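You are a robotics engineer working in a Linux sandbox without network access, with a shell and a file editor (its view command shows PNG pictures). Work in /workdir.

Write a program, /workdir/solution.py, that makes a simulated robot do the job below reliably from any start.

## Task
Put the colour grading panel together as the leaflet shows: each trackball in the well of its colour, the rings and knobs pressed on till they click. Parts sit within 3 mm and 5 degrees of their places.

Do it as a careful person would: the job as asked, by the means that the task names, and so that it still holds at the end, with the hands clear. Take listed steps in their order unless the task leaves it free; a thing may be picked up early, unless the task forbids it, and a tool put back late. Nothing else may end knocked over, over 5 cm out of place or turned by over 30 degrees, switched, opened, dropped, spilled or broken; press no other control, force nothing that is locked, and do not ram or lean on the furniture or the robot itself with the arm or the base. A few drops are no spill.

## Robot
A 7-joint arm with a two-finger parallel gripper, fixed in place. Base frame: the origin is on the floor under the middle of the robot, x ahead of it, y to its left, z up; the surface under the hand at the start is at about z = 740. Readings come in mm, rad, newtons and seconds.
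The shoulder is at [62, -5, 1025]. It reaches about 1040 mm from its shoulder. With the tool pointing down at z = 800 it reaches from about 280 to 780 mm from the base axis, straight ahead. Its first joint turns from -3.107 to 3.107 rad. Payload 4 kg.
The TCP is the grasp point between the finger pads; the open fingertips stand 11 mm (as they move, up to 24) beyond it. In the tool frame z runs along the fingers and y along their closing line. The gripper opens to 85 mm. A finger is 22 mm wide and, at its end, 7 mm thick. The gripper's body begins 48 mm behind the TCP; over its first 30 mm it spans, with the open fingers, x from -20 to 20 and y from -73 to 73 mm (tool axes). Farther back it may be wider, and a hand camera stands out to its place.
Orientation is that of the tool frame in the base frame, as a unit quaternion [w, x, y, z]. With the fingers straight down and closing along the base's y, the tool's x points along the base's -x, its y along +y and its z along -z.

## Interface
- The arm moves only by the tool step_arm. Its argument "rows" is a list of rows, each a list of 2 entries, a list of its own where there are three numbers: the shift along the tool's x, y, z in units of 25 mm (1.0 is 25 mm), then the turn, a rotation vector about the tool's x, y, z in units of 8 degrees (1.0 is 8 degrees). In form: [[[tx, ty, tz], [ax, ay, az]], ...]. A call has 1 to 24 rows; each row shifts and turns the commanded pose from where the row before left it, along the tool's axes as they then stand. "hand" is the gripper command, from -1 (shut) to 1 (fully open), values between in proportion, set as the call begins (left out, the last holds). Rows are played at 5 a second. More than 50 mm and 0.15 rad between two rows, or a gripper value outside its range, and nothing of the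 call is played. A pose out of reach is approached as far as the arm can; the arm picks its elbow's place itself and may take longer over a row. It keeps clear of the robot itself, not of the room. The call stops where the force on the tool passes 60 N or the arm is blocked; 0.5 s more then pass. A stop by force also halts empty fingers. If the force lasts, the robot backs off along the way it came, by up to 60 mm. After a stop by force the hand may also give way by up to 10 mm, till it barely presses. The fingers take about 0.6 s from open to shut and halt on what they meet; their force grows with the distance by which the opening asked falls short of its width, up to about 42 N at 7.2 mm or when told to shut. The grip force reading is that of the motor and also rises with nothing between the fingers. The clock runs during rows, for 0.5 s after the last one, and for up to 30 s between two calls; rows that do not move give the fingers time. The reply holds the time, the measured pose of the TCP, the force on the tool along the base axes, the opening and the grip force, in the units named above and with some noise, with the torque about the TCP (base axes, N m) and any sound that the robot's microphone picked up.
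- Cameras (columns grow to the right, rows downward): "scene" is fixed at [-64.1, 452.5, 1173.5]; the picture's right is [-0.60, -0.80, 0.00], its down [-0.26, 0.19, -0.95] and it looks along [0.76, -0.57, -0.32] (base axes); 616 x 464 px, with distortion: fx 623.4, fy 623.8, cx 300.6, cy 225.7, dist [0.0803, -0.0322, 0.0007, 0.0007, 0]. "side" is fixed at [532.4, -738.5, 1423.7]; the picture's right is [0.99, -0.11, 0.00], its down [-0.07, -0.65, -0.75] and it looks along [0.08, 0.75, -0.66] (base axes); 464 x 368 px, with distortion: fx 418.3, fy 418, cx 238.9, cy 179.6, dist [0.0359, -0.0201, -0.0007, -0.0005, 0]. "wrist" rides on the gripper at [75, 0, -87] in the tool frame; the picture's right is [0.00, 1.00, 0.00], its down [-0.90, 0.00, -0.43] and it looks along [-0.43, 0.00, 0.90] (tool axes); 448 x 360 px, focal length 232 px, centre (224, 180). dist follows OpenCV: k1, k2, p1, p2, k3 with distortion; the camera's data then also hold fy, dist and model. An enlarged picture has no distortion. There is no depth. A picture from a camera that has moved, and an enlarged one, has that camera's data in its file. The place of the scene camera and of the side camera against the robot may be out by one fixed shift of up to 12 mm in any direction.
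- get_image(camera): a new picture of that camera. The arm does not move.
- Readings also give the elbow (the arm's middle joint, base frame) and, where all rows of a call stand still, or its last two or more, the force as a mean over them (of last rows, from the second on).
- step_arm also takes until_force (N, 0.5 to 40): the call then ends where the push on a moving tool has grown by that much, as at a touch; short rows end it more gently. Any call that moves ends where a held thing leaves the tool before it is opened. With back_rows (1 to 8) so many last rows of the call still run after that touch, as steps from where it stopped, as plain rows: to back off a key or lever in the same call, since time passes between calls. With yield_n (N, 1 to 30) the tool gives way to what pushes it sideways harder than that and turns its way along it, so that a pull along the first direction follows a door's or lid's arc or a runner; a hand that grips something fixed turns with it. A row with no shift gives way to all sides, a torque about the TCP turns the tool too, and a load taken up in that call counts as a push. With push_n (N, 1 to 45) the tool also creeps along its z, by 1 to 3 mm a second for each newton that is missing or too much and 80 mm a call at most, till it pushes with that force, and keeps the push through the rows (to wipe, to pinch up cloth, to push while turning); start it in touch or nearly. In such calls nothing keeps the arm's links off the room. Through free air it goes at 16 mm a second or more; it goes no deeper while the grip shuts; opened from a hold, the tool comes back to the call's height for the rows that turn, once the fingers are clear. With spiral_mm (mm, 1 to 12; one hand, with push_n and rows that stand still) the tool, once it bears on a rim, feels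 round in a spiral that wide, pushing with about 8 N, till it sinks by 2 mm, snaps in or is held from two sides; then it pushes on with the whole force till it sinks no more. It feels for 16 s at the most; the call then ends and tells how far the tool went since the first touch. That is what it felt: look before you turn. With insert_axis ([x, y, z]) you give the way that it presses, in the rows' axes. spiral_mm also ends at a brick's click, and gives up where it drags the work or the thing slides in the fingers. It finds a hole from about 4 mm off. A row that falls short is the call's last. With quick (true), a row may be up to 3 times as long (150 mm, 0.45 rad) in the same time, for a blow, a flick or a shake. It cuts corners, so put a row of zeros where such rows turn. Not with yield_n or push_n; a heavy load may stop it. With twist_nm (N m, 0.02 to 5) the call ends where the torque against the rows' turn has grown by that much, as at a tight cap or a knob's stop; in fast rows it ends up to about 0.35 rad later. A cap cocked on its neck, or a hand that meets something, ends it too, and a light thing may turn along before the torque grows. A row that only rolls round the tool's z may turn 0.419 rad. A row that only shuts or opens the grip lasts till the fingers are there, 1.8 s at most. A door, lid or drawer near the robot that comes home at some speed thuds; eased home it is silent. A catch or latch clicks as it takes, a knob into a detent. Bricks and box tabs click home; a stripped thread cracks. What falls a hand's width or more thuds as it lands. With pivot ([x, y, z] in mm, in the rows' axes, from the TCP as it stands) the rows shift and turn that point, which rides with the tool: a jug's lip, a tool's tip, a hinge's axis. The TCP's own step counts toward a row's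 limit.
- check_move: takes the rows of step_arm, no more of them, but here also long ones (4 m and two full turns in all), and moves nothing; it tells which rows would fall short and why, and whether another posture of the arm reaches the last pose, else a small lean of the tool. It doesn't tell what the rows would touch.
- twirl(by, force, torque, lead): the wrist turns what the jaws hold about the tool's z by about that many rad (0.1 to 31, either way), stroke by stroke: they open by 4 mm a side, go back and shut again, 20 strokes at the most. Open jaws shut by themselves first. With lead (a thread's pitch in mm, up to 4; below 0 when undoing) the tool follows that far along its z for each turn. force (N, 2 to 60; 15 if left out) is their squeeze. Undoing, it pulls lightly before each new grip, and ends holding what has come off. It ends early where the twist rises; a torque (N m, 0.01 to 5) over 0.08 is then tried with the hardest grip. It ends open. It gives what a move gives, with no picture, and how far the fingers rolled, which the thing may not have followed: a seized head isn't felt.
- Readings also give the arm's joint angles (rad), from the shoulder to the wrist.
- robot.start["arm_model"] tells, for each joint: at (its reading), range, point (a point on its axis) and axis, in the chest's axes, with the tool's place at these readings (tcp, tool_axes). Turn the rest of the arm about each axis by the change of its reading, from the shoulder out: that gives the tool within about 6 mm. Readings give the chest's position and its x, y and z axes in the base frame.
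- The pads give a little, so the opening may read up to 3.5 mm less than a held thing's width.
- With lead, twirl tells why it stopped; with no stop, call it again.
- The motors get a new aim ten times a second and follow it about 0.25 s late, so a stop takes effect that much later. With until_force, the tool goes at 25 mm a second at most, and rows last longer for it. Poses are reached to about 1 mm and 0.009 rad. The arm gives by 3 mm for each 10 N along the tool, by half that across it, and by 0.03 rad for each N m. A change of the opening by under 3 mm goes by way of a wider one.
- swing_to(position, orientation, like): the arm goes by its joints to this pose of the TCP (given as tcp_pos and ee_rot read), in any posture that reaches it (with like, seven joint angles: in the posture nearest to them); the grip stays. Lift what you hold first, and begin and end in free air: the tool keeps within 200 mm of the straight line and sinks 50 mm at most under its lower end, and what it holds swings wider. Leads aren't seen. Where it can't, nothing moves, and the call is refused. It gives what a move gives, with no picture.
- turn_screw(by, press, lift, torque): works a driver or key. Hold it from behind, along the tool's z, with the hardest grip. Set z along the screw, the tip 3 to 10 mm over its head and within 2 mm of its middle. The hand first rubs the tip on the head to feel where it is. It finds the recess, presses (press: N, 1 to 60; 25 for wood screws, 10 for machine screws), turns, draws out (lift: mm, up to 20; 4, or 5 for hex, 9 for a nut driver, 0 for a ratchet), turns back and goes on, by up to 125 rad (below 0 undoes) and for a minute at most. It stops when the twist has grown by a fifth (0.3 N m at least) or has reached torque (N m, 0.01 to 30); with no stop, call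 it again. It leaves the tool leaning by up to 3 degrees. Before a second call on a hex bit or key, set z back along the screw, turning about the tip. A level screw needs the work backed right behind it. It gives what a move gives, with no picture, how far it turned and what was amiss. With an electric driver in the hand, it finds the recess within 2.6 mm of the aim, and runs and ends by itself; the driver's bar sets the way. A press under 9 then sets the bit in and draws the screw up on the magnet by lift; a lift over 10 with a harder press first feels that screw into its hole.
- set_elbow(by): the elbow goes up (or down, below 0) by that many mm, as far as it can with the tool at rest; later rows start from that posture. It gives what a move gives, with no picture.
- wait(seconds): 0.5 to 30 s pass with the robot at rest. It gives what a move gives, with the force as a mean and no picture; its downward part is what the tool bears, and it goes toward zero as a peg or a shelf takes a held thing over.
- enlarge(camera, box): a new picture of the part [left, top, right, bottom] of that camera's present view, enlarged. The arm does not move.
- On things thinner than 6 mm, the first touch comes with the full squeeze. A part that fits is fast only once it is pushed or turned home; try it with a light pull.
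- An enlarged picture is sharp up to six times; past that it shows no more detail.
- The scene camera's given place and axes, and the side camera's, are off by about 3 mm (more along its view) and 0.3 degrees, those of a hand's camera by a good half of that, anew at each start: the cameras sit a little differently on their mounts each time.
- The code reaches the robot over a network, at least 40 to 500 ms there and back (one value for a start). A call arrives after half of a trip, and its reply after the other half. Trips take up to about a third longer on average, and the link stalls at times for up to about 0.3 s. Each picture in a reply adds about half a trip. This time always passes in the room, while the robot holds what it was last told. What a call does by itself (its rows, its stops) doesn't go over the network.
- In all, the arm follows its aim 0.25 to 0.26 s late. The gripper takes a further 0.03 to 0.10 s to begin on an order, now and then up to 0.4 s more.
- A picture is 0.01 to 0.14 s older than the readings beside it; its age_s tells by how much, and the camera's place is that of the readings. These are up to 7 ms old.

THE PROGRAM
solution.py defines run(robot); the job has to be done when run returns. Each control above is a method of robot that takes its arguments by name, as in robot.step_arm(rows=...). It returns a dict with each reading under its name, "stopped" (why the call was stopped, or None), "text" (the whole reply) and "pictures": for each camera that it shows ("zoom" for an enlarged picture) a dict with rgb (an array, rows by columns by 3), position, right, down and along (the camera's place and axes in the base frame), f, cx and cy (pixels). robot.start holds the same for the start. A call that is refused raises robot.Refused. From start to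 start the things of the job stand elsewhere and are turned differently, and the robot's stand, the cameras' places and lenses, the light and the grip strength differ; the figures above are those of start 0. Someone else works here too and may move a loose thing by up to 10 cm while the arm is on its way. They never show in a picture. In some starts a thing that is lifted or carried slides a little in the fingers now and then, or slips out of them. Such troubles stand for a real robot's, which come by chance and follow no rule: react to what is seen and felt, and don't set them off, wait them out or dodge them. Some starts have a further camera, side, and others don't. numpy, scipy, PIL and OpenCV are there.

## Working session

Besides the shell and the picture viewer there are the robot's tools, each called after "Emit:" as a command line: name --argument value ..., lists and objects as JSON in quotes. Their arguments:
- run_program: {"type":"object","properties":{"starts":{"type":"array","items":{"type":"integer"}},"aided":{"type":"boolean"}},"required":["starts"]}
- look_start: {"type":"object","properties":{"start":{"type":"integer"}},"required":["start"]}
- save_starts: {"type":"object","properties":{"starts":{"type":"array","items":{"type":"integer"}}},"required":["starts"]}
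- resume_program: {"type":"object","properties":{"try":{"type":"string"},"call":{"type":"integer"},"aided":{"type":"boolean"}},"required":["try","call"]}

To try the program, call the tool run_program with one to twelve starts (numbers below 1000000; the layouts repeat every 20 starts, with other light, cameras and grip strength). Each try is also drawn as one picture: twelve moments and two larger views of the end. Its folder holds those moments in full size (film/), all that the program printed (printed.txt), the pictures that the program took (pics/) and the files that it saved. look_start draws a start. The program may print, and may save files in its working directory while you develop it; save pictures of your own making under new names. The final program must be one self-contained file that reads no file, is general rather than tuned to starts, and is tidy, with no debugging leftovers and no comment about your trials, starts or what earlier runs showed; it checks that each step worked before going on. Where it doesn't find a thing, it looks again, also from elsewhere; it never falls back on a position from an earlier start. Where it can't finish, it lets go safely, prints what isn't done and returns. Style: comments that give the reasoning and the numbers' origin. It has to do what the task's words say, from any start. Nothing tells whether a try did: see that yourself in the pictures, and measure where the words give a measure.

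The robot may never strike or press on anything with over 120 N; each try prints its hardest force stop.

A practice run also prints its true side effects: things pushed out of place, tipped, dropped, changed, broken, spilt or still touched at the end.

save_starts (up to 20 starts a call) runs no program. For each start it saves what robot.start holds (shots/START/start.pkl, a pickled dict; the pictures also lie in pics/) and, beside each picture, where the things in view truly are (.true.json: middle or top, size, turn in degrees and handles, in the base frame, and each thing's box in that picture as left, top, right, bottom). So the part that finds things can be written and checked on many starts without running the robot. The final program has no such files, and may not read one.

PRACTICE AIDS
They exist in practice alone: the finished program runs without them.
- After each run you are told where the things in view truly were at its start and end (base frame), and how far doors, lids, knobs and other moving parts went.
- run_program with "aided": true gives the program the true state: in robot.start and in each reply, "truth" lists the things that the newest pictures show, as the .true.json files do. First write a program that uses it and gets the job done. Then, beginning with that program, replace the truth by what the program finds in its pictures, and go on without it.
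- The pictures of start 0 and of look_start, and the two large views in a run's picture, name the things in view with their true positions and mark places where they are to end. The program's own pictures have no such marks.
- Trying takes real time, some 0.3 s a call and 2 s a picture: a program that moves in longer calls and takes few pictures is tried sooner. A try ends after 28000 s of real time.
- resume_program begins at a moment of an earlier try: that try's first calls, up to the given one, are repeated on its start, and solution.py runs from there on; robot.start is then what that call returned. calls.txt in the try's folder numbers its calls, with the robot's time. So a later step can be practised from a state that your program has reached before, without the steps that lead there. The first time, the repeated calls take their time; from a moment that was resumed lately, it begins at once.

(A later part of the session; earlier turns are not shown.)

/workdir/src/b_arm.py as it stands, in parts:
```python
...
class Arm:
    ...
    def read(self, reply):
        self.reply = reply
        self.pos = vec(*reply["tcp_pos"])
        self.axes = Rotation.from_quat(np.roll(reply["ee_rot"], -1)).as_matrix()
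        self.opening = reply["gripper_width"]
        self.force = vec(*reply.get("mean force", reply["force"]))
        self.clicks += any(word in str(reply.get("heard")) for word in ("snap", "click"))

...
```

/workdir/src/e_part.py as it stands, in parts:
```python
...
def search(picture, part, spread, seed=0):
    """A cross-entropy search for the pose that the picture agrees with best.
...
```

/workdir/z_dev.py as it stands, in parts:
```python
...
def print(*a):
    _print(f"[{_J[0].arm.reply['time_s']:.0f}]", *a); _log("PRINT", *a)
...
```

```bash
cd /workdir && cat src/a_geom.py src/f_plan.py; sed -n 1,110p src/e_part.py
```

```text
"""Put the colour grading panel together: trackballs, then rings, then knobs, as the leaflet shows.

All measuring is done with the hand camera, by fitting wire models of the panel and the parts to the
edges in enlarged pictures. For each part a grip is chosen that leaves the hand room both where the
part lies and where it goes; a fallen knob is stood up first. A ball counts as done when its colour
shows in its well, a ring or knob when it has clicked at the right depth. After any trouble the hand
is emptied and the part is looked for anew.

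Lengths are in mm, forces in N and angles in degrees, but rotation vectors in radians.
"""
import itertools
from collections import namedtuple
from contextlib import suppress
from dataclasses import dataclass, field, replace
from functools import cached_property, lru_cache

import cv2
import numpy as np
from scipy import ndimage
from scipy.spatial.transform import Rotation

UP = np.array([0.0, 0.0, 1.0])
COLOURS = ("red", "green", "blue")


# ---------------------------------------------------------------- geometry

def vec(*values):
    return np.array(values, float)


def unit(v):
    return v / np.maximum(np.linalg.norm(v, axis=-1, keepdims=True), 1e-9)


def turn(rotvec):
    return Rotation.from_rotvec(rotvec).as_matrix()


def turn_of(matrix):
    return Rotation.from_matrix(matrix).as_rotvec()


def about_z(degrees):
    return turn(np.multiply.outer(np.radians(degrees), UP))


def dot(a, b):
    return (a * b).sum(-1)


def length(v):
    return np.linalg.norm(v, axis=-1)


def angle(a, b):
    return np.degrees(np.arccos(np.clip(dot(unit(a), unit(b)), -1, 1)))


def wrap(degrees):
    return (degrees + 180) % 360 - 180


def heading(v):
    return np.degrees(np.arctan2(v[..., 1], v[..., 0]))


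def yaw_of(axes):
    """The tool's heading, taken from its closing line, which stays near level at any lean."""
    return heading(np.cross(UP, axes[..., 1]))


def tilt_to(axis):
    """The shortest rotation that takes the vertical to this axis, or to each of several."""
    across = unit(np.cross(UP, axis) + [1e-8, 0, 0])
    return turn(across * np.arccos(np.clip(axis[..., 2:], -1, 1)))


def frame(z, y):
    """Axes with this z, and their y as near to this one as can be."""
    x = unit(np.cross(y, z))
    return np.stack([x, np.cross(z, x), z], 1)


def corner(a, b):
    """The distance from a solid's edge, given the distances from the two faces that meet there."""
    return np.hypot(np.maximum(a, 0), np.maximum(b, 0)) + np.minimum(np.maximum(a, b), 0)


def spokes(count):
    """Level unit vectors, evenly spread."""
    turns = np.arange(count) * 2 * np.pi / count
    return np.stack([np.cos(turns), np.sin(turns), np.zeros(count)], 1)


def attitude(yaw, lean=0.0):
    """Tool axes: fingers down, the camera toward `yaw`, the fingertips swung by `lean` that way."""
    return about_z(yaw) @ turn(vec(0, -np.radians(lean), 0)) @ np.diag([1.0, -1.0, -1.0])


def tip_reach(opening):
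    """How far the fingertips stand beyond the TCP.

    The pads swing on 57 mm parallelogram links; the offsets make this 10.5 mm when open
    and 24.4 mm when shut, the range that the robot's description gives.
    """
    return np.sqrt(57.15 ** 2 - (opening / 2 - 4.9) ** 2) - 32.5


class Trouble(Exception):
    """A step did not go as planned; the caller may look again and retry."""


class Hopeless(Trouble):
    """Trying again would not help."""


# ---------------------------------------------------------------- room for the hand

# The board's fittings in the panel's frame: two handles of 7 mm rod, and three low wooden ball rests.
HANDLE_Y, HANDLE_HALF, HANDLE_Z, ROD = 288.0, 40.0, -2.3, 3.5
RESTS = [vec(x, 205, BOARD_Z) for x in (-120, -45, 30)]
# The leaflet stands behind the board and leans back. Its foot is not measured, so the hand keeps out
# of the wedge that begins a little behind the board as far as the job allows.
LEAFLET_X, LEAFLET_LEAN = 120.0, 0.45
# Seated balls, 23 mm over the panel, are the tallest things to pass.
OVERHEAD = 33.0


def gripper_boxes(opening):
    """Both fingers' tip, pad and linkage, and the body: opposite corners in the tool's frame, and a grid pitch."""
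    gap, tip = opening / 2, tip_reach(opening)
    finger = (11, 7, tip - 10, tip, 3.7), (11, 13, tip - 37, tip - 10, 7), (19, 30, -48, tip - 37, 13)
    return [(vec(-wide, side * gap, back), vec(wide, side * (gap + thick), front), pitch) for side in (-1, 1)
            for wide, thick, back, front, pitch in finger] + [(vec(-20, -73, -78), vec(20, 73, -48), 20)]


@lru_cache(None)
def hand_points(opening):
    """Points over the gripper, the wrist behind it and the camera."""
    boxes = gripper_boxes(opening) + [(vec(-42, -45, -260), vec(42, 45, -78), 30),
                                      (vec(55, -46, -110), vec(95, 46, -72), 20)]
    return np.array([point for low, high, pitch in boxes for point in itertools.product(
        *(np.linspace(a, b, 1 + int(np.ceil(abs(b - a) / pitch))) for a, b in zip(low, high)))])


class Room:
    """The panel, the board and the parts on them, as things to keep clear of."""

    def __init__(self, panel, parts):
        self.panel, self.board, self.parts = panel, panel.board, parts

    def handle_gap(self, points):
        x, y, z = np.moveaxis(self.board.local(points), -1, 0)
        along, across, over = np.abs(x - BOARD_MIDDLE[0]) - HANDLE_HALF, np.abs(y) - HANDLE_Y, z - HANDLE_Z
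        return np.hypot(corner(along, over), across) - ROD

    def gap(self, points):
        """Each point's distance from the nearest thing. Height counts double, as it is known better."""
        gaps = np.full(points.shape[:-1], 30.0)
        low = points[..., 2] < self.panel.origin[2] + OVERHEAD
        near = points[low]
        on_board, on_panel = self.board.local(near)[:, :2], self.panel.local(near)[:, :2]
        z = near[:, 2] - self.panel.origin[2]
        rest, well, shaft = (np.min([length(xy - place[:2]) for place in places], 0)
                             for xy, places in ((on_board, RESTS), (on_panel, WELLS), (on_panel, SHAFTS)))
        # Upright solids, each as the level distance from its wall and the height of its top.
        solids = [(corner(*(np.abs(on_board - BOARD_MIDDLE) - BOARD).T), BOARD_Z),
                  (corner(*(np.abs(on_panel) - PANEL).T), 0), (np.abs(rest - 15.5) - 2.3, BOARD_Z + 4),
                  (well - 21.5, COLLAR_TOP), (shaft - 7, 3), (shaft - 3, SHAFT_TOP)]
        gaps[low] = np.min([2 * (z - TABLE_Z), self.handle_gap(near), *(part.gap(near) for part in self.parts),
                            *(corner(out, 2 * (z - top)) for out, top in solids)], 0)
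        return gaps

    def in_leaflet(self, points):
        x, _, z = np.moveaxis(self.board.local(points), -1, 0)
        return np.maximum(x - LEAFLET_X - LEAFLET_LEAN * (z - TABLE_Z), 0)

    def threaded(self, part):
        """Whether a handle's post goes through this ring. The handles are closed, so it cannot come off."""
        feet = self.board.world(np.array([[BOARD_MIDDLE[0] + x * HANDLE_HALF, y * HANDLE_Y, 0]
                                          for x, y in itertools.product((-1, 1), repeat=2)]))
        return part.kind == "ring" and length((feet - part.pos)[:, :2]).min() < RING_BORE

    def way_out(self, part):
        """The level slide that takes a part from under a handle, so that it can be lifted."""
        skin, heights = part.skin(), np.outer(np.arange(0, 40, 3), UP)[:, None]
        if self.handle_gap(skin + heights).min() > 2.5:
            return np.zeros(3)

        def cost(slide):
            scrape = self.gap(skin + UP + np.outer(np.arange(3, length(slide) + 1, 3), unit(slide))[:, None]).min()
            lift = self.handle_gap(skin + slide + heights).min()
            return 0.05 * length(slide) + 2 * max(5 - lift, 0) + 2 * max(2 - scrape, 0)

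        return min((reach * way for reach in range(6, 60, 3) for way in spokes(12) @ self.board.axes.T), key=cost)

    def free_spots(self, near):
        """Places on the board with room to set a part down and grip it anew, the best first."""
        spots = self.board.world(level_grid(vec(*BOARD_MIDDLE, BOARD_Z), 270, 18).reshape(-1, 3))
        spots = spots[(np.abs(self.board.local(spots)[:, :2] - BOARD_MIDDLE) < BOARD - 38).all(1)]
        around = np.vstack([radius * spokes(24) for radius in (0, 12, 24, 36, 48, 60)]) + 3 * UP
        blocked = self.gap(spots[:, None] + around) < 3
        score = np.where(blocked, length(around), 70).min(1) - 0.04 * length(spots - near)
        chosen = []
        for spot in spots[np.argsort(-score)][:40]:
            if all(length(spot - other) > 70 for other in chosen):
                chosen.append(spot)
        return chosen[:3]


# ---------------------------------------------------------------- grips

# Costs are in one unit throughout: 1 stands for a quarter of the hold lost, or for only 4 mm of room.
# Under 5 a move is sound; from 25 on it is not made.
# `held` is the part in the tool's frame; `slack` is the room left at each side of it when open.
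Grip = namedtuple("Grip", "cost held slack")
Stance = namedtuple("Stance", "cost pos axes")
IMPOSSIBLE = Stance(np.inf, None, None)


def grips(kind, leans):
    """Ways to hold a part across its diameter, the surest first."""
    tip = tip_reach(2 * SIZE[kind][0])
    # The pads meet a drum along a line: the knurled band of a ring, the whole wall of a knob.
    # How much of that line lies well inside the pads tells how sure the grip is.
    wall, wanted = {"ball": ((0, 0), 0), "ring": ((-6.2, 2.3), 4.3), "knob": ((-8.5, 7.3), 10.5)}[kind]
    # How far the fingertips may reach past the part's middle, at most: they must stay off what it lies on.
    depths = {"ball": (8.5, 6), "ring": (3.75, 2.5, 1.25, 0), "knob": (7, 5, 3.5, 2, 0.5)}[kind]
    found = []
    for lean, aside, depth, slack in itertools.product(leans, (0, -3, 3, -6, 6), depths, (7, 4)):
        held = Part(kind, vec(aside, 0, tip - depth), attitude(0, lean).T @ UP)
        line = held.pos + np.outer(np.linspace(*wall, 30), held.axis)
        inside = np.minimum(11 - np.abs(line[:, 0]), tip - line[:, 2])
        if kind == "ball":
            hold = inside.min() / max(depths)
        else:
            hold = min(np.ptp(wall) * np.clip((inside - 0.5) / 2.5, 0, 1).mean() / wanted, 1)
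        if hold > 0.45:
            found.append(Grip(4 * (1 - hold) + 0.02 * min(abs(lean), 40) + 0.05 * abs(aside) + 0.2 * (7 - slack),
                              held, slack))
    return sorted(found, key=lambda grip: grip.cost)


def stance(arm, room, grip, goal, slide=None, budget=np.inf):
    """The best tool pose that has the held part at `goal`. Parts are round, so any spin will do.

    With a `slide` (see way_out) the pose is for picking the part up, without one for putting it down.
    """
    spins = about_z(np.arange(0, 360, 10))
    level = np.cross(UP, goal.axis) if 1 < goal.tilt < 179 else room.panel.axes[:, 1]
    axes = frame(goal.axis, level) @ spins @ frame(grip.held.axis, vec(0, 1, 0)).T
    if slide is None:
        slide = np.zeros(3)
        if 1 < goal.tilt < 50:
            # A part that is to drop onto its base may lean any way: the one that keeps the hand steepest.
            axes = spins @ axes[np.argmin(axes[:, 2, 2])]
    pos = goal.pos - axes @ grip.held.pos
    over = pos + slide + UP * max(room.panel.origin[2] + OVERHEAD + goal.depth - goal.pos[2], 0)
    ease = np.minimum(arm.ease(pos, axes), arm.ease(over, axes))
    swivel = np.abs(wrap(yaw_of(axes) - arm.bearing(goal.pos)))
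    # Swivelled by more than 110 degrees, the camera would come round toward the arm.
    strain = 2.5 * np.maximum(0.7 - ease, 0) + 0.004 * swivel + 0.08 * np.maximum(swivel - 110, 0)
    cost = np.where(ease > 0.05, strain, np.inf)

    shut, opened = hand_points(goal.width), hand_points(goal.width + 2 * grip.slack)
    # The hand needs room when shut, when open on its way down or up, and along the slide.
    paths = [(shut, np.zeros(3))] + [(opened, height * UP) for height in (0, 6, 13, 22)]
    if slide.any():
        paths += [(shut, share * slide) for share in (0.3, 0.6, 1)] + [(shut, slide + up * UP) for up in (9, 20)]
    gap = np.full(len(pos), np.inf)
    for points, offset in paths:
        live = np.flatnonzero(cost + crowding(gap) < budget)
        if not live.size:
            return IMPOSSIBLE
        hand = pos[live, None] + offset + points @ np.swapaxes(axes[live], 1, 2)
        gap[live] = np.minimum(gap[live], room.gap(hand).min(1))
        if points is shut and not offset.any():
            cost[live] += 0.05 * room.in_leaflet(hand).max(1)
    cost = cost + crowding(gap)
    best = np.argmin(cost)
    return Stance(cost[best], pos[best], axes[best]) if cost[best] < budget else IMPOSSIBLE


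def crowding(gap):
    """The cost of little room. The tool's place is good to about 1.5 mm; 6 mm is ample."""
    return np.where(gap > 1, 0.25 * np.maximum(6 - gap, 0) ** 2, np.inf)


Plan = namedtuple("Plan", "cost grip pick slide goal")


def plan_move(arm, room, part, goals, leans):
    """The cheapest grip that serves both to pick the part up and to put it at one of the goals."""
    slide = room.way_out(part)
    best = Plan(25.0, None, None, None, None)
    for grip in grips(part.kind, leans):
        if grip.cost >= best.cost:
            break
        pick = stance(arm, room, grip, part, slide, best.cost - grip.cost)
        for extra, goal in goals if np.isfinite(pick.cost) else []:
            so_far = grip.cost + pick.cost + extra
            cost = so_far + stance(arm, room, grip._replace(slack=4), goal, budget=best.cost - so_far).cost
            if cost < best.cost:
                best = Plan(cost, grip, pick, slide, goal)
    return best


def plan_for(arm, room, part, place):
    """Take the part straight to its place if that is sound; else to a spot where it lies better."""
    gentle = (0, 10, -10, 20, -20, 30, 40)
    direct = plan_move(arm, room, part, [(0, place)], gentle[:6]) if part.tilt < 50 else None
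    if direct and direct.cost < 5:
        return direct
    spots = room.free_spots(part.pos)
    if part.tilt < 50:
        staged = plan_move(arm, room, part, [(0.2 * i, part.stood(spot, UP)) for i, spot in enumerate(spots)], gentle)
        return direct if direct.cost < staged.cost + 3 and direct.grip else staged
    # A knob let go within 50 degrees of upright falls onto its base; 35 degrees leaves a fair margin.
    upright = [(0.2 * i + 0.03 * tilt, part.stood(spot, turn(vec(0, np.radians(tilt), 0)) @ UP))
               for tilt in (0, 20, 35) for i, spot in enumerate(spots)]
    righted = plan_move(arm, room, part, upright, (45, -45, 55, -55, 65, -65, 80, -80, 90, -90))
    if righted.cost < 10:
        return righted
    # Laid down with its cap away from the robot, a knob is easy to stand up at the next go.
    lying = [(0, part.stood(spot, unit((spot - arm.shoulder) * [1, 1, 0]))) for spot in spots]
    laid = plan_move(arm, room, part, lying, (90, -90, 110, -110, 135, -135, 160, -160))
    return min(righted, laid, key=lambda plan: plan.cost)


# ---------------------------------------------------------------- the parts

# Radius and half height, measured from pictures like the panel's dimensions.
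SIZE = {"ball": (18.0, 18.0), "ring": (29.0, 6.75), "knob": (10.2, 8.5)}
RING_BORE = 17.1
# The height of a part's middle over the panel once it is home, and how far above that it first
# meets its collar or shaft. A ball is let go that far up, with the fingertips on the collar.
HOME = {"ball": 5.0, "ring": 7.0, "knob": 11.5}
MEETS = {"ball": 11.5, "ring": 4.3, "knob": 9.0}
SEATS = {"ball": WELLS, "ring": WELLS, "knob": SHAFTS}
SPOKES = spokes(40)


@dataclass(eq=False)
class Part:
    """A ball, ring or knob: its middle and its axis, which points to the face that ends on top.

    While a search runs, pos and axis hold many poses at once.
    """
    kind: str
    pos: np.ndarray
    axis: np.ndarray = field(default_factory=UP.copy)
    colour: str = ""
    support: float = 0.0
    failures: int = 0
    studied: bool = False

    @property
    def name(self):
        return f"{self.colour} {self.kind}".strip()

    @property
    def width(self):
        return 2 * SIZE[self.kind][0]

    @property
    def tilt(self):
        return angle(self.axis, UP)

    @property
    def depth(self):
        """How far its lowest point lies under its middle."""
        radius, half = SIZE[self.kind]
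        return radius if self.kind == "ball" else half * abs(self.axis[2]) + radius * np.hypot(*self.axis[:2])

    def moved(self, x, ways=np.eye(3)):
        """Shifted by x[:3] along the rows of `ways` and tipped by x[3:] radians."""
        tipped = turn(x[..., 3:] @ np.eye(3)[:2]) @ UP
        return replace(self, pos=self.pos + x[..., :3] @ ways, axis=tipped @ tilt_to(self.axis).T)

    def lifted(self, height):
        return replace(self, pos=self.pos + height * UP)

    def stood(self, spot, axis):
        """Put down on the surface at `spot`, with this axis."""
        turned = replace(self, pos=spot, axis=axis)
        return turned.lifted(turned.depth)

    def carried(self, pos, axes):
        """From the tool's frame into the base frame."""
        return replace(self, pos=pos + axes @ self.pos, axis=axes @ self.axis)

    def gap(self, points):
        """The distance of points from its surface, taking it as a solid ball or drum."""
        radius, half = SIZE[self.kind]
        if self.kind == "ball":
            return length(points - self.pos) - radius
        height = (points - self.pos) @ self.axis
        return corner(length(points - self.pos - height[..., None] * self.axis) - radius, np.abs(height) - half)

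    def skin(self):
        """Points over its surface, with the top edge chamfered."""
        radius, half = SIZE[self.kind]
        if self.kind == "ball":
            circles = [(radius * np.cos(t), radius * np.sin(t)) for t in np.linspace(-1.4, 1.4, 9)]
        else:
            circles = [(radius, -half), (radius, 2.0), (0.91 * radius, half), (0.7 * radius, 0.85 * half)]
        return self.pos + np.vstack([r * SPOKES + h * UP for r, h in circles]) @ tilt_to(self.axis).T

    def outline(self, eye):
        """The edges that a camera at `eye` sees of it; each circle is a measured (radius, height)."""
        pos = self.pos[..., None, :]
        if self.kind == "ball":
            back, radius = unit(eye - pos), SIZE["ball"][0]
            radial = SPOKES @ np.swapaxes(tilt_to(back[..., 0, :]), -1, -2)
            sine = radius / np.linalg.norm(eye - pos, axis=-1, keepdims=True)
            points = pos + radius * (sine * back + np.sqrt(1 - sine ** 2) * radial)
            return [Stroke("colour", 0, points, radial, np.cross(back, radial), np.ones(points.shape[:-1], bool))]

        axis = self.axis[..., None, :]
        radial = SPOKES @ np.swapaxes(tilt_to(self.axis), -1, -2)
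        along = np.cross(axis, radial)

        def circle(radius, height):
            """Its points, and how squarely the wall and the top face there are turned to the camera."""
            points = pos + radius * radial + height * axis
            back = unit(eye - points)
            return points, dot(radial, back), dot(axis, back)

        if self.kind == "ring":
            (bore, _, top), (rim, _, _), (band, wall, _), (foot, _, _) = (
                circle(*edge) for edge in ((RING_BORE, 5.3), (26.5, 6.6), (28.8, 2.3), (28.8, -6.2)))
            return [Stroke("colour", 0, points, radial, along, seen)
                    for points, seen in ((bore, top > 0), (rim, top > 0), (band, wall + 0.5 * top > 0.1),
                                         (foot, wall > 0.15))]

        # Of the black body only the silhouette shows: an edge of which just one face is seen.
        (cap, _, top), (shoulder, wall, _), (foot, low_wall, base), (bore, _, _) = (
```

```bash
cd /workdir && for f in runs/018_start64 runs/017_start54 runs/016_start25 runs/013_start5; do echo "=========== $f"; n=$(grep -n pop $f/log.txt | head -1 | cut -d: -f1); sed -n "$((n>50?n-42:1)),$((n+6))p" $f/log.txt | cut -c1-330; done | head -120
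```

```text
=========== runs/018_start64
  #83 t145 step_ 4 {'until_force': 6} [-148.1  -71.7   -5. ] y-10 l0 F[-1.2  0.2  0.4] w71.7  
  #84 t147 step_ 2 {'hand': -1.0} [-148.2  -71.5   -5.3] y-10 l0 F[-0.3  0.2  0.3] w57.0  
  #85 t148 step_ 2 {'until_force': 12} [-148.9  -71.3    1.4] y-10 l0 F[-0.7  1.2 -0.1] w57.0  
press_on
  #86 t152 step_ 15  [-30.4  85.2  48. ] y10 l0 F[-0.6  0.2 -0.3] w57.0  
  #87 pic 24
track [ 0. -0. -0.] -0.01 s0.99
load held[ 0.5  0.  15.9] lean-0.1 roll-0.0 s0.86
  #88 pic 25
 -> held[ 1.   0.6 14.3] lean-1.2 roll-0.6 s0.83
  #89 t154 step_ 3 {'until_force': 6} [-31.3  86.4  36.4] y10 l1 F[0.8 0.6 0.3] w57.0  
  #90 t155 step_ 1 {'until_force': 9} [-30.6  85.3  31.6] y10 l1 F[-0.1 -0.1 -0.1] w57.0  
  #91 t156 step_ 1 {'until_force': 9} [-31.2  86.3  27.8] y10 l1 F[-0.9 -1.6  0.9] w57.0  
  #92 t159 step_ 9 {'until_force': 9} [-30.   85.2  21.2] y10 l1 F[ 0.6 -0.3  0.7] w57.0  stopped in row 8: the force on the tool changed by as much as was asked; the commanded pose now lies on the row's line, as far along as the tool got
  #93 t160 step_ 2  [-30.8  84.8  24. ] y10 l1 F[ 0.7 -1.  -1. ] w57.0  
  #94 t162 step_ 3 {'push_n': 12, 'spiral_mm': 4} [-30.   85.1  19.9] y10 l1 F[0.2 0.5 0.8] w57.0  time_s: 161.8 tcp_pos: [655.0, 65.1, 799.1] ee_rot: [-0.004, 0.996, 0.086, -0.01] force: [0.2, 0.5, 0.8] mean force: [-1.83, 0.14, 5.96] moment: [-0.03, -0.03, 0.0] gripper_width: 57.0 grip_force: 20.3 joint angles: [0.15, 0.932, 0
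  #95 t164 step_ 5 {'until_force': 10} [-28.6  84.8  32. ] y10 l1 F[-0.4  0.3  0. ] w57.0  
  #96 t166 step_ 6  [-28.9  85.1  46.6] y10 l1 F[-0.2 -0.5 -0.6] w57.0  
  #97 pic 26
track [-0.1 -0.  -0. ] 0.05 s1.00
load held[ 1.   0.6 14.3] lean-1.2 roll-0.6 s0.83
  #98 pic 27
 -> held[ 0.1  0.1 13. ] lean-1.3 roll-1.4 s0.75
  #99 t168 step_ 3 {'until_force': 6} [-28.6  84.1  34.5] y10 l2 F[ 0.   0.5 -0.4] w57.0  
  #100 t169 step_ 1 {'until_force': 9} [-30.5  86.1  30.1] y10 l2 F[ 0.1  1.4 -0.6] w57.0  
  #101 t170 step_ 1 {'until_force': 9} [-29.7  84.5  26.1] y10 l2 F[ 0.5 -0.2 -0.2] w57.0  
  #102 t172 step_ 9 {'until_force': 9} [-30.   84.9  20.1] y10 l1 F[-2.8  0.   6.3] w57.0  
  #103 t173 step_ 2  [-30.   84.9  20.2] y10 l2 F[-0.9  0.6  5.1] w57.0  
  #104 t178 step_ 3 {'push_n': 16, 'spiral_mm': 4} [-30.6  84.9  20.3] y10 l1 F[-0.7  0.6 -0.4] w57.0  time_s: 177.6 tcp_pos: [654.2, 64.8, 799.5] ee_rot: [-0.007, 0.996, 0.085, -0.008] force: [-0.7, 0.6, -0.4] mean force: [-1.18, 0.89, 7.48] moment: [-0.02, 0.0, 0.0] gripper_width: 57.0 grip_force: 20.8 joint angles: [0.141, 0.
  #105 t179 step_ 5 {'until_force': 10} [-31.   84.6  31.9] y10 l1 F[-0.6 -0.6 -0.7] w57.0  
  #106 t181 step_ 6  [-29.5  85.9  44.9] y10 l2 F[ 0.8  0.5 -0.8] w57.0  
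  #107 pic 28
track [-0.  0.  0.] 0.02 s0.99
load held[ 0.1  0.1 13. ] lean-1.3 roll-1.4 s0.75
  #108 pic 29
 -> held[ 0.2  0.1 12.1] lean-1.2 roll-1.2 s0.75
  #109 t184 step_ 3 {'until_force': 6} [-28.8  84.8  34.2] y10 l2 F[0.5 0.1 0.5] w57.0  
  #110 t185 step_ 1 {'until_force': 9} [-29.7  84.5  28.9] y10 l2 F[-0.1 -0.6 -0.2] w57.0  
  #111 t186 step_ 1 {'until_force': 9} [-29.9  84.7  25.8] y10 l2 F[ 0.7  0.9 -1.2] w57.0  
  #112 t189 step_ 9 {'until_force': 9} [-30.2  85.   20.3] y10 l1 F[ 0.5 -0.6  1.5] w57.0  stopped in row 9: the force on the tool changed by as much as was asked; the commanded pose now lies on the row's line, as far along as the tool got
  #113 t190 step_ 2  [-30.5  85.   20.2] y10 l1 F[ 1.7  0.5 -1.7] w57.0 snap 
  #114 t198 step_ 3 {'push_n': 22, 'spiral_mm': 4} [-30.2  85.1  19.8] y10 l1 F[-0.7  0.7  0. ] w57.1  time_s: 197.7 tcp_pos: [654.6, 65.0, 799.0] ee_rot: [-0.006, 0.996, 0.088, -0.001] force: [-0.7, 0.7, 0.0] mean force: [-1.3, 0.22, 7.92] moment: [-0.09, -0.07, -0.03] gripper_width: 57.1 grip_force: 20.6 joint angles: [0.141, 
  #115 t199 step_ 2  [-30.4  84.8  21.7] y10 l1 F[ 0.4  0.  -1.5] w57.1 pop 
let_go
  #116 t200 step_ 2 {'hand': 0.58} [-30.5  85.1  21.9] y10 l1 F[-0.1 -0.6  0.4] w67.4  
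  #117 t202 step_ 5  [-29.7  84.6  58.2] y10 l1 F[-0.3 -0.6 -0.3] w67.4  
===== fit ring[-30.  -0.   7.] t0 h0 s0.00
plan 0.0 held[ 0.   0.  15.6] lean0.0 roll0.0 s0.00 slack 7 slide [0. 0. 0.] pick [-164.1 -186.5   -1.9] goal ring[-30.  -0.   7.] t0 h0 s0.00 0.2s
  #118 t205 step_ 9 {'hand': 0.69} [-162.  -187.3   56.8] y-23 l8 F[0.6 0.6 0.1] w72.6  
=========== runs/017_start54
===== fit ring[-30.  85.   7.] t0 h0 s0.00
plan 4.0 held[-6.   0.  16.8] lean30.0 roll0.0 s0.00 slack 7 slide [0. 0. 0.] pick [ 108.  -243.7   -6.5] goal ring[-30.  85.   7.] t0 h0 s0.00 0.5s
  #77 t157 step_ 7 {'hand': 0.69} [ 107.2 -244.3   60.4] y-19 l15 F[-0.1 -0.2 -0.1] w72.7  
look_at ring[ 105.9 -244.8  -24.2] t17 h0 s0.78
  #78 pic 23
 -> ring[ 105.6 -244.4  -24.1] t17 h0 s0.77
plan 4.0 held[-6.   0.  16.8] lean30.0 roll0.0 s0.00 slack 7 slide [0. 0. 0.] pick [ 107.9 -243.3   -6.4] goal ring[-30.  85.   7.] t0 h0 s0.00 0.5s
  #79 t160 step_ 2 {'hand': 0.69} [ 107.1 -243.9   34.9] y-19 l15 F[-0.1  0.2 -0.5] w72.7  
  #80 t162 step_ 3 {'until_force': 6} [ 107.9 -243.6   23.7] y-19 l15 F[ 0.4  0.6 -0.3] w72.7  
  #81 t163 step_ 3 {'until_force': 6} [ 107.5 -242.9    8.6] y-19 l15 F[ 0.2 -0.2  0.2] w72.7  
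  #82 t165 step_ 4 {'until_force': 6} [ 107.9 -244.5   -5.5] y-19 l15 F[ 0.   0.4 -0.5] w72.7  
  #83 t166 step_ 1 {'until_force': 4} [ 108.1 -242.6   -5.4] y-19 l15 F[ 0.  -0.2 -0.1] w72.7  
  #84 t167 step_ 1 {'until_force': 4} [ 107.2 -243.7   -6.1] y-19 l15 F[-0.2 -0.2  0.1] w72.7  
  #85 t168 step_ 1 {'until_force': 4} [ 108.  -242.9   -7.2] y-19 l15 F[ 0.3  0.3 -0.1] w72.7  
  #86 t170 step_ 2 {'hand': -1.0} [ 107.8 -243.9   -7. ] y-19 l15 F[-0.4  0.1 -1.6] w58.0  
  #87 t171 step_ 2 {'until_force': 12} [ 108.3 -243.3   -1.1] y-19 l15 F[-0.3  0.3 -0.7] w58.0  
press_on
  #88 t176 step_ 22  [-31.6  82.8  49.6] y40 l30 F[ 0.3  0.7 -0.6] w58.0  
  #89 pic 24
track [ 0.4 -0.2 -0. ] 0.04 s0.91
load held[-5.9 -0.  16.2] lean30.0 roll-0.0 s0.77
  #90 pic 25
 -> held[-4.8  0.4 15.2] lean29.8 roll-3.7 s0.77
  #91 t179 step_ 3 {'until_force': 6} [-31.8  82.4  36.9] y40 l30 F[1.  0.1 0. ] w58.0  
  #92 t180 step_ 1 {'until_force': 9} [-32.1  82.8  33. ] y40 l30 F[-0.7  0.3  0.5] w58.0  
  #93 t182 step_ 1 {'until_force': 9} [-32.   82.   28.2] y40 l30 F[ 1.1  0.5 -0.3] w58.0  
  #94 t184 step_ 8 {'until_force': 9} [-31.9  82.2  25. ] y40 l30 F[-0.6 -0.8  1. ] w58.0  stopped in row 8: the force on the tool changed by as much as was asked; the commanded pose now lies on the row's line, as far along as the tool got
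  #95 t185 step_ 2  [-31.9  82.4  26.6] y40 l30 F[ 0.8  0.3 -1.5] w58.0  
  #96 t189 step_ 3 {'push_n': 12, 'spiral_mm': 4} [-32.2  83.1  24.5] y40 l30 F[-0.9 -0.3  2.9] w58.0  time_s: 189.4 tcp_pos: [652.4, 62.8, 803.0] ee_rot: [-0.105, 0.911, 0.322, 0.236] force: [-0.9, -0.3, 2.9] mean force: [-2.07, 0.16, 6.66] moment: [-0.11, -0.03, -0.09] gripper_width: 58.0 grip_force: 33.7 joint angles: [-0.368
  #97 t191 step_ 4 {'until_force': 10} [-31.9  82.3  34. ] y39 l30 F[-0.4  0.2  0. ] w58.0  
  #98 t193 step_ 7  [-31.6  82.4  47.7] y30 l30 F[-0.4  0.3  0.4] w58.0  
  #99 pic 26
track [-0.1 -0.1 -0. ] 0.08 s0.95
load held[-4.8  0.4 15.2] lean29.8 roll-3.7 s0.77
  #100 pic 27
 -> held[-5.5  0.2 15.6] lean31.1 roll-2.7 s0.83
  #101 t196 step_ 3 {'until_force': 6} [-31.6  82.7  37.6] y30 l31 F[-0.4  0.7  0. ] w58.0  
  #102 t198 step_ 1 {'until_force': 9} [-32.9  82.5  33.2] y30 l31 F[ 0.3 -0.7 -0.4] w58.0  
  #103 t199 step_ 1 {'until_force': 9} [-32.   83.6  29.9] y30 l31 F[-0.2 -0.8 -0.2] w58.0  
  #104 t201 step_ 9 {'until_force': 9} [-32.7  83.   24. ] y30 l31 F[-0.5  1.4 -0.2] w58.0 snap stopped in row 9: the force on the tool changed by as much as was asked; the commanded pose now lies on the row's line, as far along as the tool got
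  #105 t202 step_ 1  [-32.6  83.   23.9] y30 l31 F[-1.   1.4 -1. ] w58.0  
let_go
  #106 t204 step_ 2 {'hand': 0.58} [-32.5  82.9  23.9] y30 l31 F[0.3 0.1 0.5] w67.1 pop 
  #107 t206 step_ 6  [-32.6  82.4  60. ] y30 l31 F[0.6 0.6 0.2] w67.1  
===== fit ring[-30.  -0.   7.] t0 h0 s0.00
plan 0.1 held[ 0.   0.  15.6] lean0.0 roll0.0 s0.00 slack 7 slide [0. 0. 0.] pick [-202.3 -265.7   -9.5] goal ring[-30.  -0.   7.] t0 h0 s0.00 0.1s
  #108 t209 step_ 11 {'hand': 0.69} [-201.7 -265.2   61.2] y-29 l16 F[-0.4  0.  -0.3] w71.7  
look_at ring[-198.  -265.7  -24.5] t16 h-180 s0.74
  #109 pic 28
=========== runs/016_start25
  #167 t282 step_ 14 {'hand': 0.69} [ -53.9 -315.6   61.3] y-90 l19 F[0.8 0.5 0.2] w72.0  
look_at ring[ -51.3 -307.6  -23.4] t19 h-90 s0.71
  #168 pic 38
 -> ring[ -51.6 -307.4  -23.4] t19 h-90 s0.79
plan 0.5 held[-3.   0.  15.6] lean0.0 roll0.0 s0.00 slack 7 slide [  0. -21.   0.] pick [ -51.6 -315.2   -9.6] goal ring[-30. -85.   7.] t0 h0 s0.00 1.1s
  #169 t286 step_ 2 {'hand': 0.69} [ -52.3 -315.4   32.7] y-90 l19 F[0.3 0.1 0.2] w72.0  
  #170 t287 step_ 3 {'until_force': 6} [ -52.  -316.1   19.7] y-90 l19 F[0.1 0.5 0. ] w72.0  
  #171 t288 step_ 3 {'until_force': 6} [ -50.6 -316.2    7. ] y-90 l19 F[-0.3 -0.6  1.2] w72.0  
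  #172 t290 step_ 4 {'until_force': 6} [ -51.3 -314.8  -10.5] y-90 l19 F[0.  0.2 0.2] w72.0  
  #173 t291 step_ 1 {'until_force': 4} [ -51.1 -314.6   -9.3] y-90 l19 F[-0.3  0.3  0.7] w72.0  
  #174 t292 step_ 1 {'until_force': 4} [ -51.8 -315.4   -8.9] y-90 l19 F[-0.2 -0.6  0.2] w72.0  
  #175 t293 step_ 2 {'hand': -1.0} [ -52.1 -314.9   -9.1] y-90 l18 F[-0.1  1.1  0. ] w57.6  
  #176 t295 step_ 5 {'until_force': 12} [ -51.8 -335.6   -8.2] y-90 l18 F[0.  0.9 0.1] w57.6  
  #177 t297 step_ 5 {'until_force': 12} [ -52.2 -335.4   16.6] y-90 l18 F[ 0.2 -0.1 -0.5] w57.6  
press_on
FAULT ring at [-29.5 -85.7  56.6]
  #180 t303 step_ 17  [-28.  -86.1  47.6] y-20 l1 F[0.6 0.6 0.3] w0.0  the held thing left the tool
search_near
  #181 t305 step_ 6 {'hand': 1.0} [-77.1 -69.8 203.5] y-17 l10 F[ 0.1 -0.9 -0.5] w85.4  
```

```bash
cd /workdir && for f in runs/016_start25 runs/013_start5; do echo "=========== $f"; grep -n -B9 -A4 pop $f/log.txt | cut -c1-250; done; ls runs/017_start54 runs/018_start64; cat runs/017_start54/printed.txt; tail -12 runs/017_start54/log.txt | cut -c1-200
```

```text
=========== runs/016_start25
286-look_at ring[-29.9 -84.8   7. ] t0 h-17 s0.84
287-  #188 pic 42
288- -> ring[-30.  -84.8   6.8] t0 h-148 s0.84
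289-plan 0.0 held[ 0.   0.  15.6] lean0.0 roll0.0 s0.00 slack 7 slide [0. 0. 0.] pick [-30.  -84.8  22.3] goal ring[-30. -85.   7.] t0 h0 s0.00 0.1s
290-  #189 t317 step_ 1 {'hand': 0.69} [-28.4 -84.5  64.6] y-20 l0 F[-0.1  0.6  0.5] w72.6  
291-  #190 t319 step_ 3 {'until_force': 6} [-31.  -85.4  52.8] y-20 l0 F[-0.1  0.4  0.9] w72.6  
292-  #191 t320 step_ 3 {'until_force': 6} [-31.7 -84.7  37.2] y-20 l0 F[-0.1  1.  -0.5] w72.6  
293-  #192 t321 step_ 3 {'until_force': 6} [-30.2 -85.4  22. ] y-20 l0 F[ 0.1 -0.1  0.7] w72.6  
294-  #193 t323 step_ 2 {'hand': -1.0} [-30.1 -85.5  23. ] y-20 l0 F[ 1.9  1.7 -0.6] w57.2 snap 
295:  #194 t324 step_ 2 {'until_force': 12} [-31.1 -86.   28.1] y-20 l0 F[ 1.2 -0.3  0.2] w57.2 pop 
296-press_on
297-  #195 t326 step_ 5  [-31.7 -86.7  48.7] y-20 l0 F[ 0.4  0.1 -0.3] w57.2  
298-  #196 pic 43
299-track [ 0.   0.2 -0. ] -0.01 s0.99
=========== runs/013_start5
194-  #132 t270 step_ 3 {'until_force': 10} [-23.8   2.6  35.6] y-13 l1 F[0.5 0.1 0.5] w56.9  
195-load held[-4.3  0.4 15.8] lean0.7 roll0.1 s0.68
196-  #133 pic 28
197- -> held[-5.   0.5 12.4] lean0.4 roll-0.1 s0.67
198-  #134 t273 step_ 2 {'until_force': 6} [-24.2   3.2  33.7] y-13 l0 F[-0.3 -0.2  0.8] w56.9  stopped in row 2: the force on the tool changed by as much as was asked; the commanded pose now lies on the row's line, as far along as the tool got
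199-  #135 t274 step_ 2 {'until_force': 9} [-23.8   2.2  33.5] y-13 l1 F[-0.9  4.1  6.9] w56.9  
200-  #136 t275 step_ 2 {'until_force': 9} [-24.7   1.7  33.1] y-13 l1 F[-0.4 -0.1 -0.3] w56.9  stopped in row 2: the force on the tool changed by as much as was asked; the commanded pose now lies on the row's line, as far along as the tool got
201-  #137 t277 step_ 2  [-24.9   0.5  34.9] y-13 l0 F[-0.2  0.1 -1.1] w56.9  
202-  #138 t289 step_ 3 {'push_n': 12, 'spiral_mm': 4} [-28.6   0.8  31.4] y-13 l1 F[ 0.  -0.7 -1. ] w56.9  time_s: 289.4 tcp_pos: [558.1, -69.8, 811.8] ee_rot: [0.002, 0.994, -0.11, 0.009] force: [0.0, -0.7, -1.0] mean force: [0.17, 0.46, 7.34] mome
203:  #139 t291 step_ 3 {'until_force': 10} [-27.9   1.5  37.9] y-13 l1 F[0.  0.6 0. ] w56.9 pop 
204-load held[-5.   0.5 12.4] lean0.4 roll-0.1 s0.67
205-  #140 pic 29
206- -> held[-3.9  0.3 10. ] lean-1.0 roll-0.7 s0.65
207-  #141 t293 step_ 2 {'until_force': 6} [-25.3  -0.5  35.4] y-13 l1 F[0.1 0.2 1. ] w56.9  stopped in row 2: the force on the tool changed by as much as was asked; the commanded pose now lies on the row's line, as far along as the tool got
runs/017_start54:
calls.txt
data.pkl
film
film.png
log.txt
pics
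printed.txt
solution.py

runs/018_start64:
calls.txt
data.pkl
film
film.png
log.txt
pics
printed.txt
solution.py
[240] Giving up: a ring is threaded on a closed handle of the board.
[370] Not done: ring
is_home True
  #207 pic 49
is_home True
  #208 pic 50
is_home True
  #209 pic 51
is_home True
  #210 pic 52
is_home True
  #211 pic 53
is_home True
PRINT Not done: ring
```

```bash
cd /workdir && grep -h -A0 spiral_mm runs/018_start64/log.txt | wc -l; grep -n -i "spiral\|snap\|pop" runs/018_start64/calls.txt | cut -c1-400 | head -20; sed -n 90,118p runs/018_start64/calls.txt | cut -c1-220
```

```text
5
90 155.3 s step_arm
91 156.2 s step_arm
92 158.6 s step_arm
93 159.7 s step_arm
94 161.8 s step_arm
95 163.5 s step_arm
96 165.5 s step_arm
97 165.7 s enlarge
98 166.1 s enlarge
99 168.0 s step_arm
100 168.9 s step_arm
101 169.8 s step_arm
102 172.3 s step_arm
103 173.4 s step_arm
104 177.6 s step_arm
105 179.3 s step_arm
106 181.3 s step_arm
107 181.5 s enlarge
108 182.0 s enlarge
109 183.9 s step_arm
110 184.9 s step_arm
111 185.8 s step_arm
112 188.7 s step_arm
113 189.8 s step_arm
114 197.7 s step_arm
115 198.8 s step_arm
116 200.5 s step_arm
117 202.2 s step_arm
118 205.1 s step_arm
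```

```bash
cd /workdir && cat > t_snap.py <<'E'
import glob,re,sys,collections
C=collections.Counter()
for f in sorted(glob.glob('runs/01[5-9]_start*/log.txt')+glob.glob('runs/02*_start*/log.txt')):
    L=open(f).read().split('===== fit ')[1:]
    for b in L:
        kind=re.match(r'[a-z ]+',b).group(0)
        if 'ball' in kind or 'press_on' not in b: continue
        b=b[b.index('press_on'):]
        seq=[]
        held=None
        for l in b.splitlines():
            m=re.match(r' -> held\[(.*?)\] lean(\S+)',l)
            if m: held=[float(x) for x in m.group(1).split()]; lean=float(m.group(2))
            m=re.search(r"step_ \d+ (\{.*?\})? *\[(.*?)\] y",l)
            if not m: continue
            z=float(m.group(2).split()[2])
            import math
            if held: z-= held[2]*math.cos(math.radians(lean))+held[0]*math.sin(math.radians(lean))*-1
            z-=7 if kind=='ring' else 11.5
            if "'until_force': 9" in l and ('stopped' in l or 'snap' in l or z<1.5): seq.append(f"push{z:+.1f}"+('!' if ' snap' in l else ''))
            elif 'spiral_mm' in l: seq.append(f"spiral{z:+.1f}"+('!' if ' snap' in l else ''))
            elif ' snap' in l: seq.append(f'other{z:+.1f}!')
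            if ' pop' in l: seq.append('POP')
        if len(seq)==1 and seq[0].endswith('!'): C[kind,'direct']+=1; C[kind,round(float(seq[0][4:-1]))]+=1
        else: print(f[5:-8],kind,*seq)
print(sorted(C.items(),key=str))
E
python t_snap.py; grep -h -o "w[0-9.]* [a-z][a-z, ]* " runs/01*/log.txt | sed 's/^w[0-9.]* //' | sort | uniq -c | sort -rn | head -20
```

```text
015_start21 knob push+9.1 spiral-0.8!
015_start22 knob push+12.7 spiral-0.6!
015_start27 ring push+2.5 spiral-0.9!
015_start27 knob push+8.0 spiral-2.1!
015_start32 knob
016_start22 ring push+5.9 spiral+1.3!
016_start22 knob push+9.3 spiral-0.4!
016_start25 ring other+16.0! POP push+0.2!
017_start45 ring push+4.0 spiral-1.3!
017_start46 ring push+5.6 spiral-0.3!
017_start50 ring push+4.2 spiral-0.4!
017_start54 ring push+2.4 spiral+1.9 push+0.8! POP
017_start57 ring push+4.4 spiral-0.5!
018_start64 ring push-0.1 spiral-1.4 push+0.1 spiral+0.3 push+1.2 other+1.1! spiral+0.7 POP
018_start75 ring push+4.9 spiral-0.2!
018_start75 ring push+4.1 spiral+0.2!
[(('knob', 'direct'), 136), (('knob', -1), 12), (('knob', -2), 13), (('knob', 0), 105), (('knob', 1), 6), (('ring', 'direct'), 89), (('ring', -1), 1), (('ring', 0), 31), (('ring', 1), 43), (('ring', 2), 11), (('ring', 3), 3)]
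    489 lies on the 
    269 snap stopped in row 
     83 snap 
      9 the measured 
      4 pop 
      1 thud, thud, thud the held thing left the 
```

```bash
cd /workdir && grep -h "^panel" runs/017*/log.txt runs/018*/log.txt runs/015*/log.txt | cut -c1-50 | sort | awk 'NR%1==0' | head -50; cat src/g_eye.py
```

```text
panel [ 584.7 -119.9  778.5] 0.02 offset [-1.4  0.
panel [ 584.8 -120.3  778.8] -0.02 offset [0.1 1.1
panel [ 584.9 -119.6  779.6] 0.04 offset [1.7 0.  
panel [ 634.9 -119.8  778.7] 0.03 offset [1. 1. 0.
panel [ 635.  -169.4  779.7] 0.05 offset [1.2 0.1 
panel [ 635.3 -119.7  779.5] 0.03 offset [-1.1  0.
panel [ 734.9 -120.5  778.6] -0.02 offset [-0.7 -1
panel [ 735.1 -119.3  778.9] 0.05 offset [-1.1  0.
panel [434.6 380.  779.1] 0.03 offset [-1.5 -0.4  
panel [434.9 379.7 779.7] 0.03 offset [-0.4 -1.   
panel [584.5  29.9 779.2] 0.02 offset [-1.4  0.7  
panel [584.8 -69.8 778.8] 0.06 offset [1.4 1.1 0. 
panel [585.   30.2 778.3] 0.01 offset [-0.7 -0.6  
panel [585.2  29.8 779.6] 0.01 offset [1.1 1.1 0. 
panel [585.2 -69.6 779.3] 0.00 offset [ 0.  -1.1  
panel [585.2 -69.6 780.2] 0.01 offset [ 1.5 -0.9  
panel [635.2 -19.8 778.7] 0.01 offset [-0.   1.2  
panel [635.3 -20.2 778.8] 0.01 offset [1.1 1.1 0. 
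panel [635.5 -70.1 779.3] 0.02 offset [-0.3 -1.5  
panel [684.2 -20.4 778.5] 0.05 offset [0.7 1.7 0. 
panel [684.9 -70.  778.9] 0.03 offset [-0.5  1.   
panel [685.   30.5 778.7] 0.02 offset [-0.9 -0.9  
panel [685.  -19.2 779.2] 0.03 offset [-0.1 -1.7  
panel [685.  -20.  779.2] 0.04 offset [0.4 1.7 0. 
panel [685.1  30.3 779.6] 0.00 offset [1.4 0.2 0. 
panel [685.2  29.8 779.5] -0.01 offset [0.7 0.8 0.
panel [685.2  30.1 778.4] -0.00 offset [ 0.9 -1.6 
panel [685.2 -19.5 779.4] 0.04 offset [-0.9 -1.2  
panel [685.3  30.2 779.2] 0.02 offset [-1.1 -0.8  
panel [735.2 -19.6 779.3] 0.05 offset [0.7 1.  0. 


# ---------------------------------------------------------------- looking

class Eye:
    """The hand camera: where to put it, and what to enlarge."""

    def __init__(self, robot, arm):
        self.arm = arm
        self.fix, self.offset = np.zeros(6), np.zeros(3)
        self.first = Picture(robot.start["pictures"]["wrist"], self.fix)
        self.place = arm.axes.T @ (self.first.eye - arm.pos)
        self.axes = arm.axes.T @ self.first.axes

    def align(self, pictures, poses):
        """Take out the level offset between the camera's given places and the tool's.

        The camera is rigid on the hand, so what does not turn with the tool is a fault of the readings.
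        """
        terms = np.vstack([np.hstack([axes, np.eye(3)[:, :2]]) for _, axes in poses])
        given = np.concatenate([picture.data["position"] - pos for picture, (pos, _) in zip(pictures, poses)])
        offset = vec(*np.linalg.lstsq(terms, given, rcond=None)[0][3:], 0)
        self.offset = self.offset + offset
        for picture in pictures:
            picture.data["position"] = picture.data["position"] - offset

    def pose(self, point, distance, yaw, lean):
        """A tool pose in easy reach, near this yaw and lean, that has `point` in view past the fingers."""
        # The camera looks 0.44 rad inward, at the fingers; along a ray at 0.2 rad the view is free.
        ray = vec(-np.sin(0.2), 0, np.cos(0.2))
        poses = [(point - axes @ (distance * ray + self.place), axes, abs(dy) / 2 + abs(other - lean))
                 for dy in (0, -25, 25) for other in range(-30, 46, 5) for axes in [attitude(yaw + dy, other)]]
        return max(poses, key=lambda pose: 100 * min(self.arm.ease(*pose[:2]), 0.7) - pose[2])[:2]

    def picture(self, point, half):
        """An enlarged picture that shows at least `half` mm round `point`."""
        arm, data, size = self.arm, self.first.data, self.first.size
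        seen = (point - arm.pos - arm.axes @ self.place) @ arm.axes @ self.axes
        depth = max(seen[2], 1)
        # The enlargement is sharp up to six times, so the box spans a sixth of the picture at least.
        box = np.round(size / 2 * np.clip(2 * half * data["f"] / depth / size[1], 1 / 6, 1))
        middle = np.round(np.clip(data["f"] * seen[:2] / depth + [data["cx"], data["cy"]], box, size - box))
        reply = arm.call("enlarge", camera="wrist", box=[int(v) for v in (*(middle - box), *(middle + box))])
        zoom = reply["pictures"]["zoom"]
        picture = Picture({**zoom, "position": zoom["position"] - self.offset}, self.fix)
        picture.hide([arm.pos + np.array(list(itertools.product(*zip(low, high)))) @ arm.axes.T
                      for low, high, _ in gripper_boxes(arm.opening + 1)])
        return picture
```

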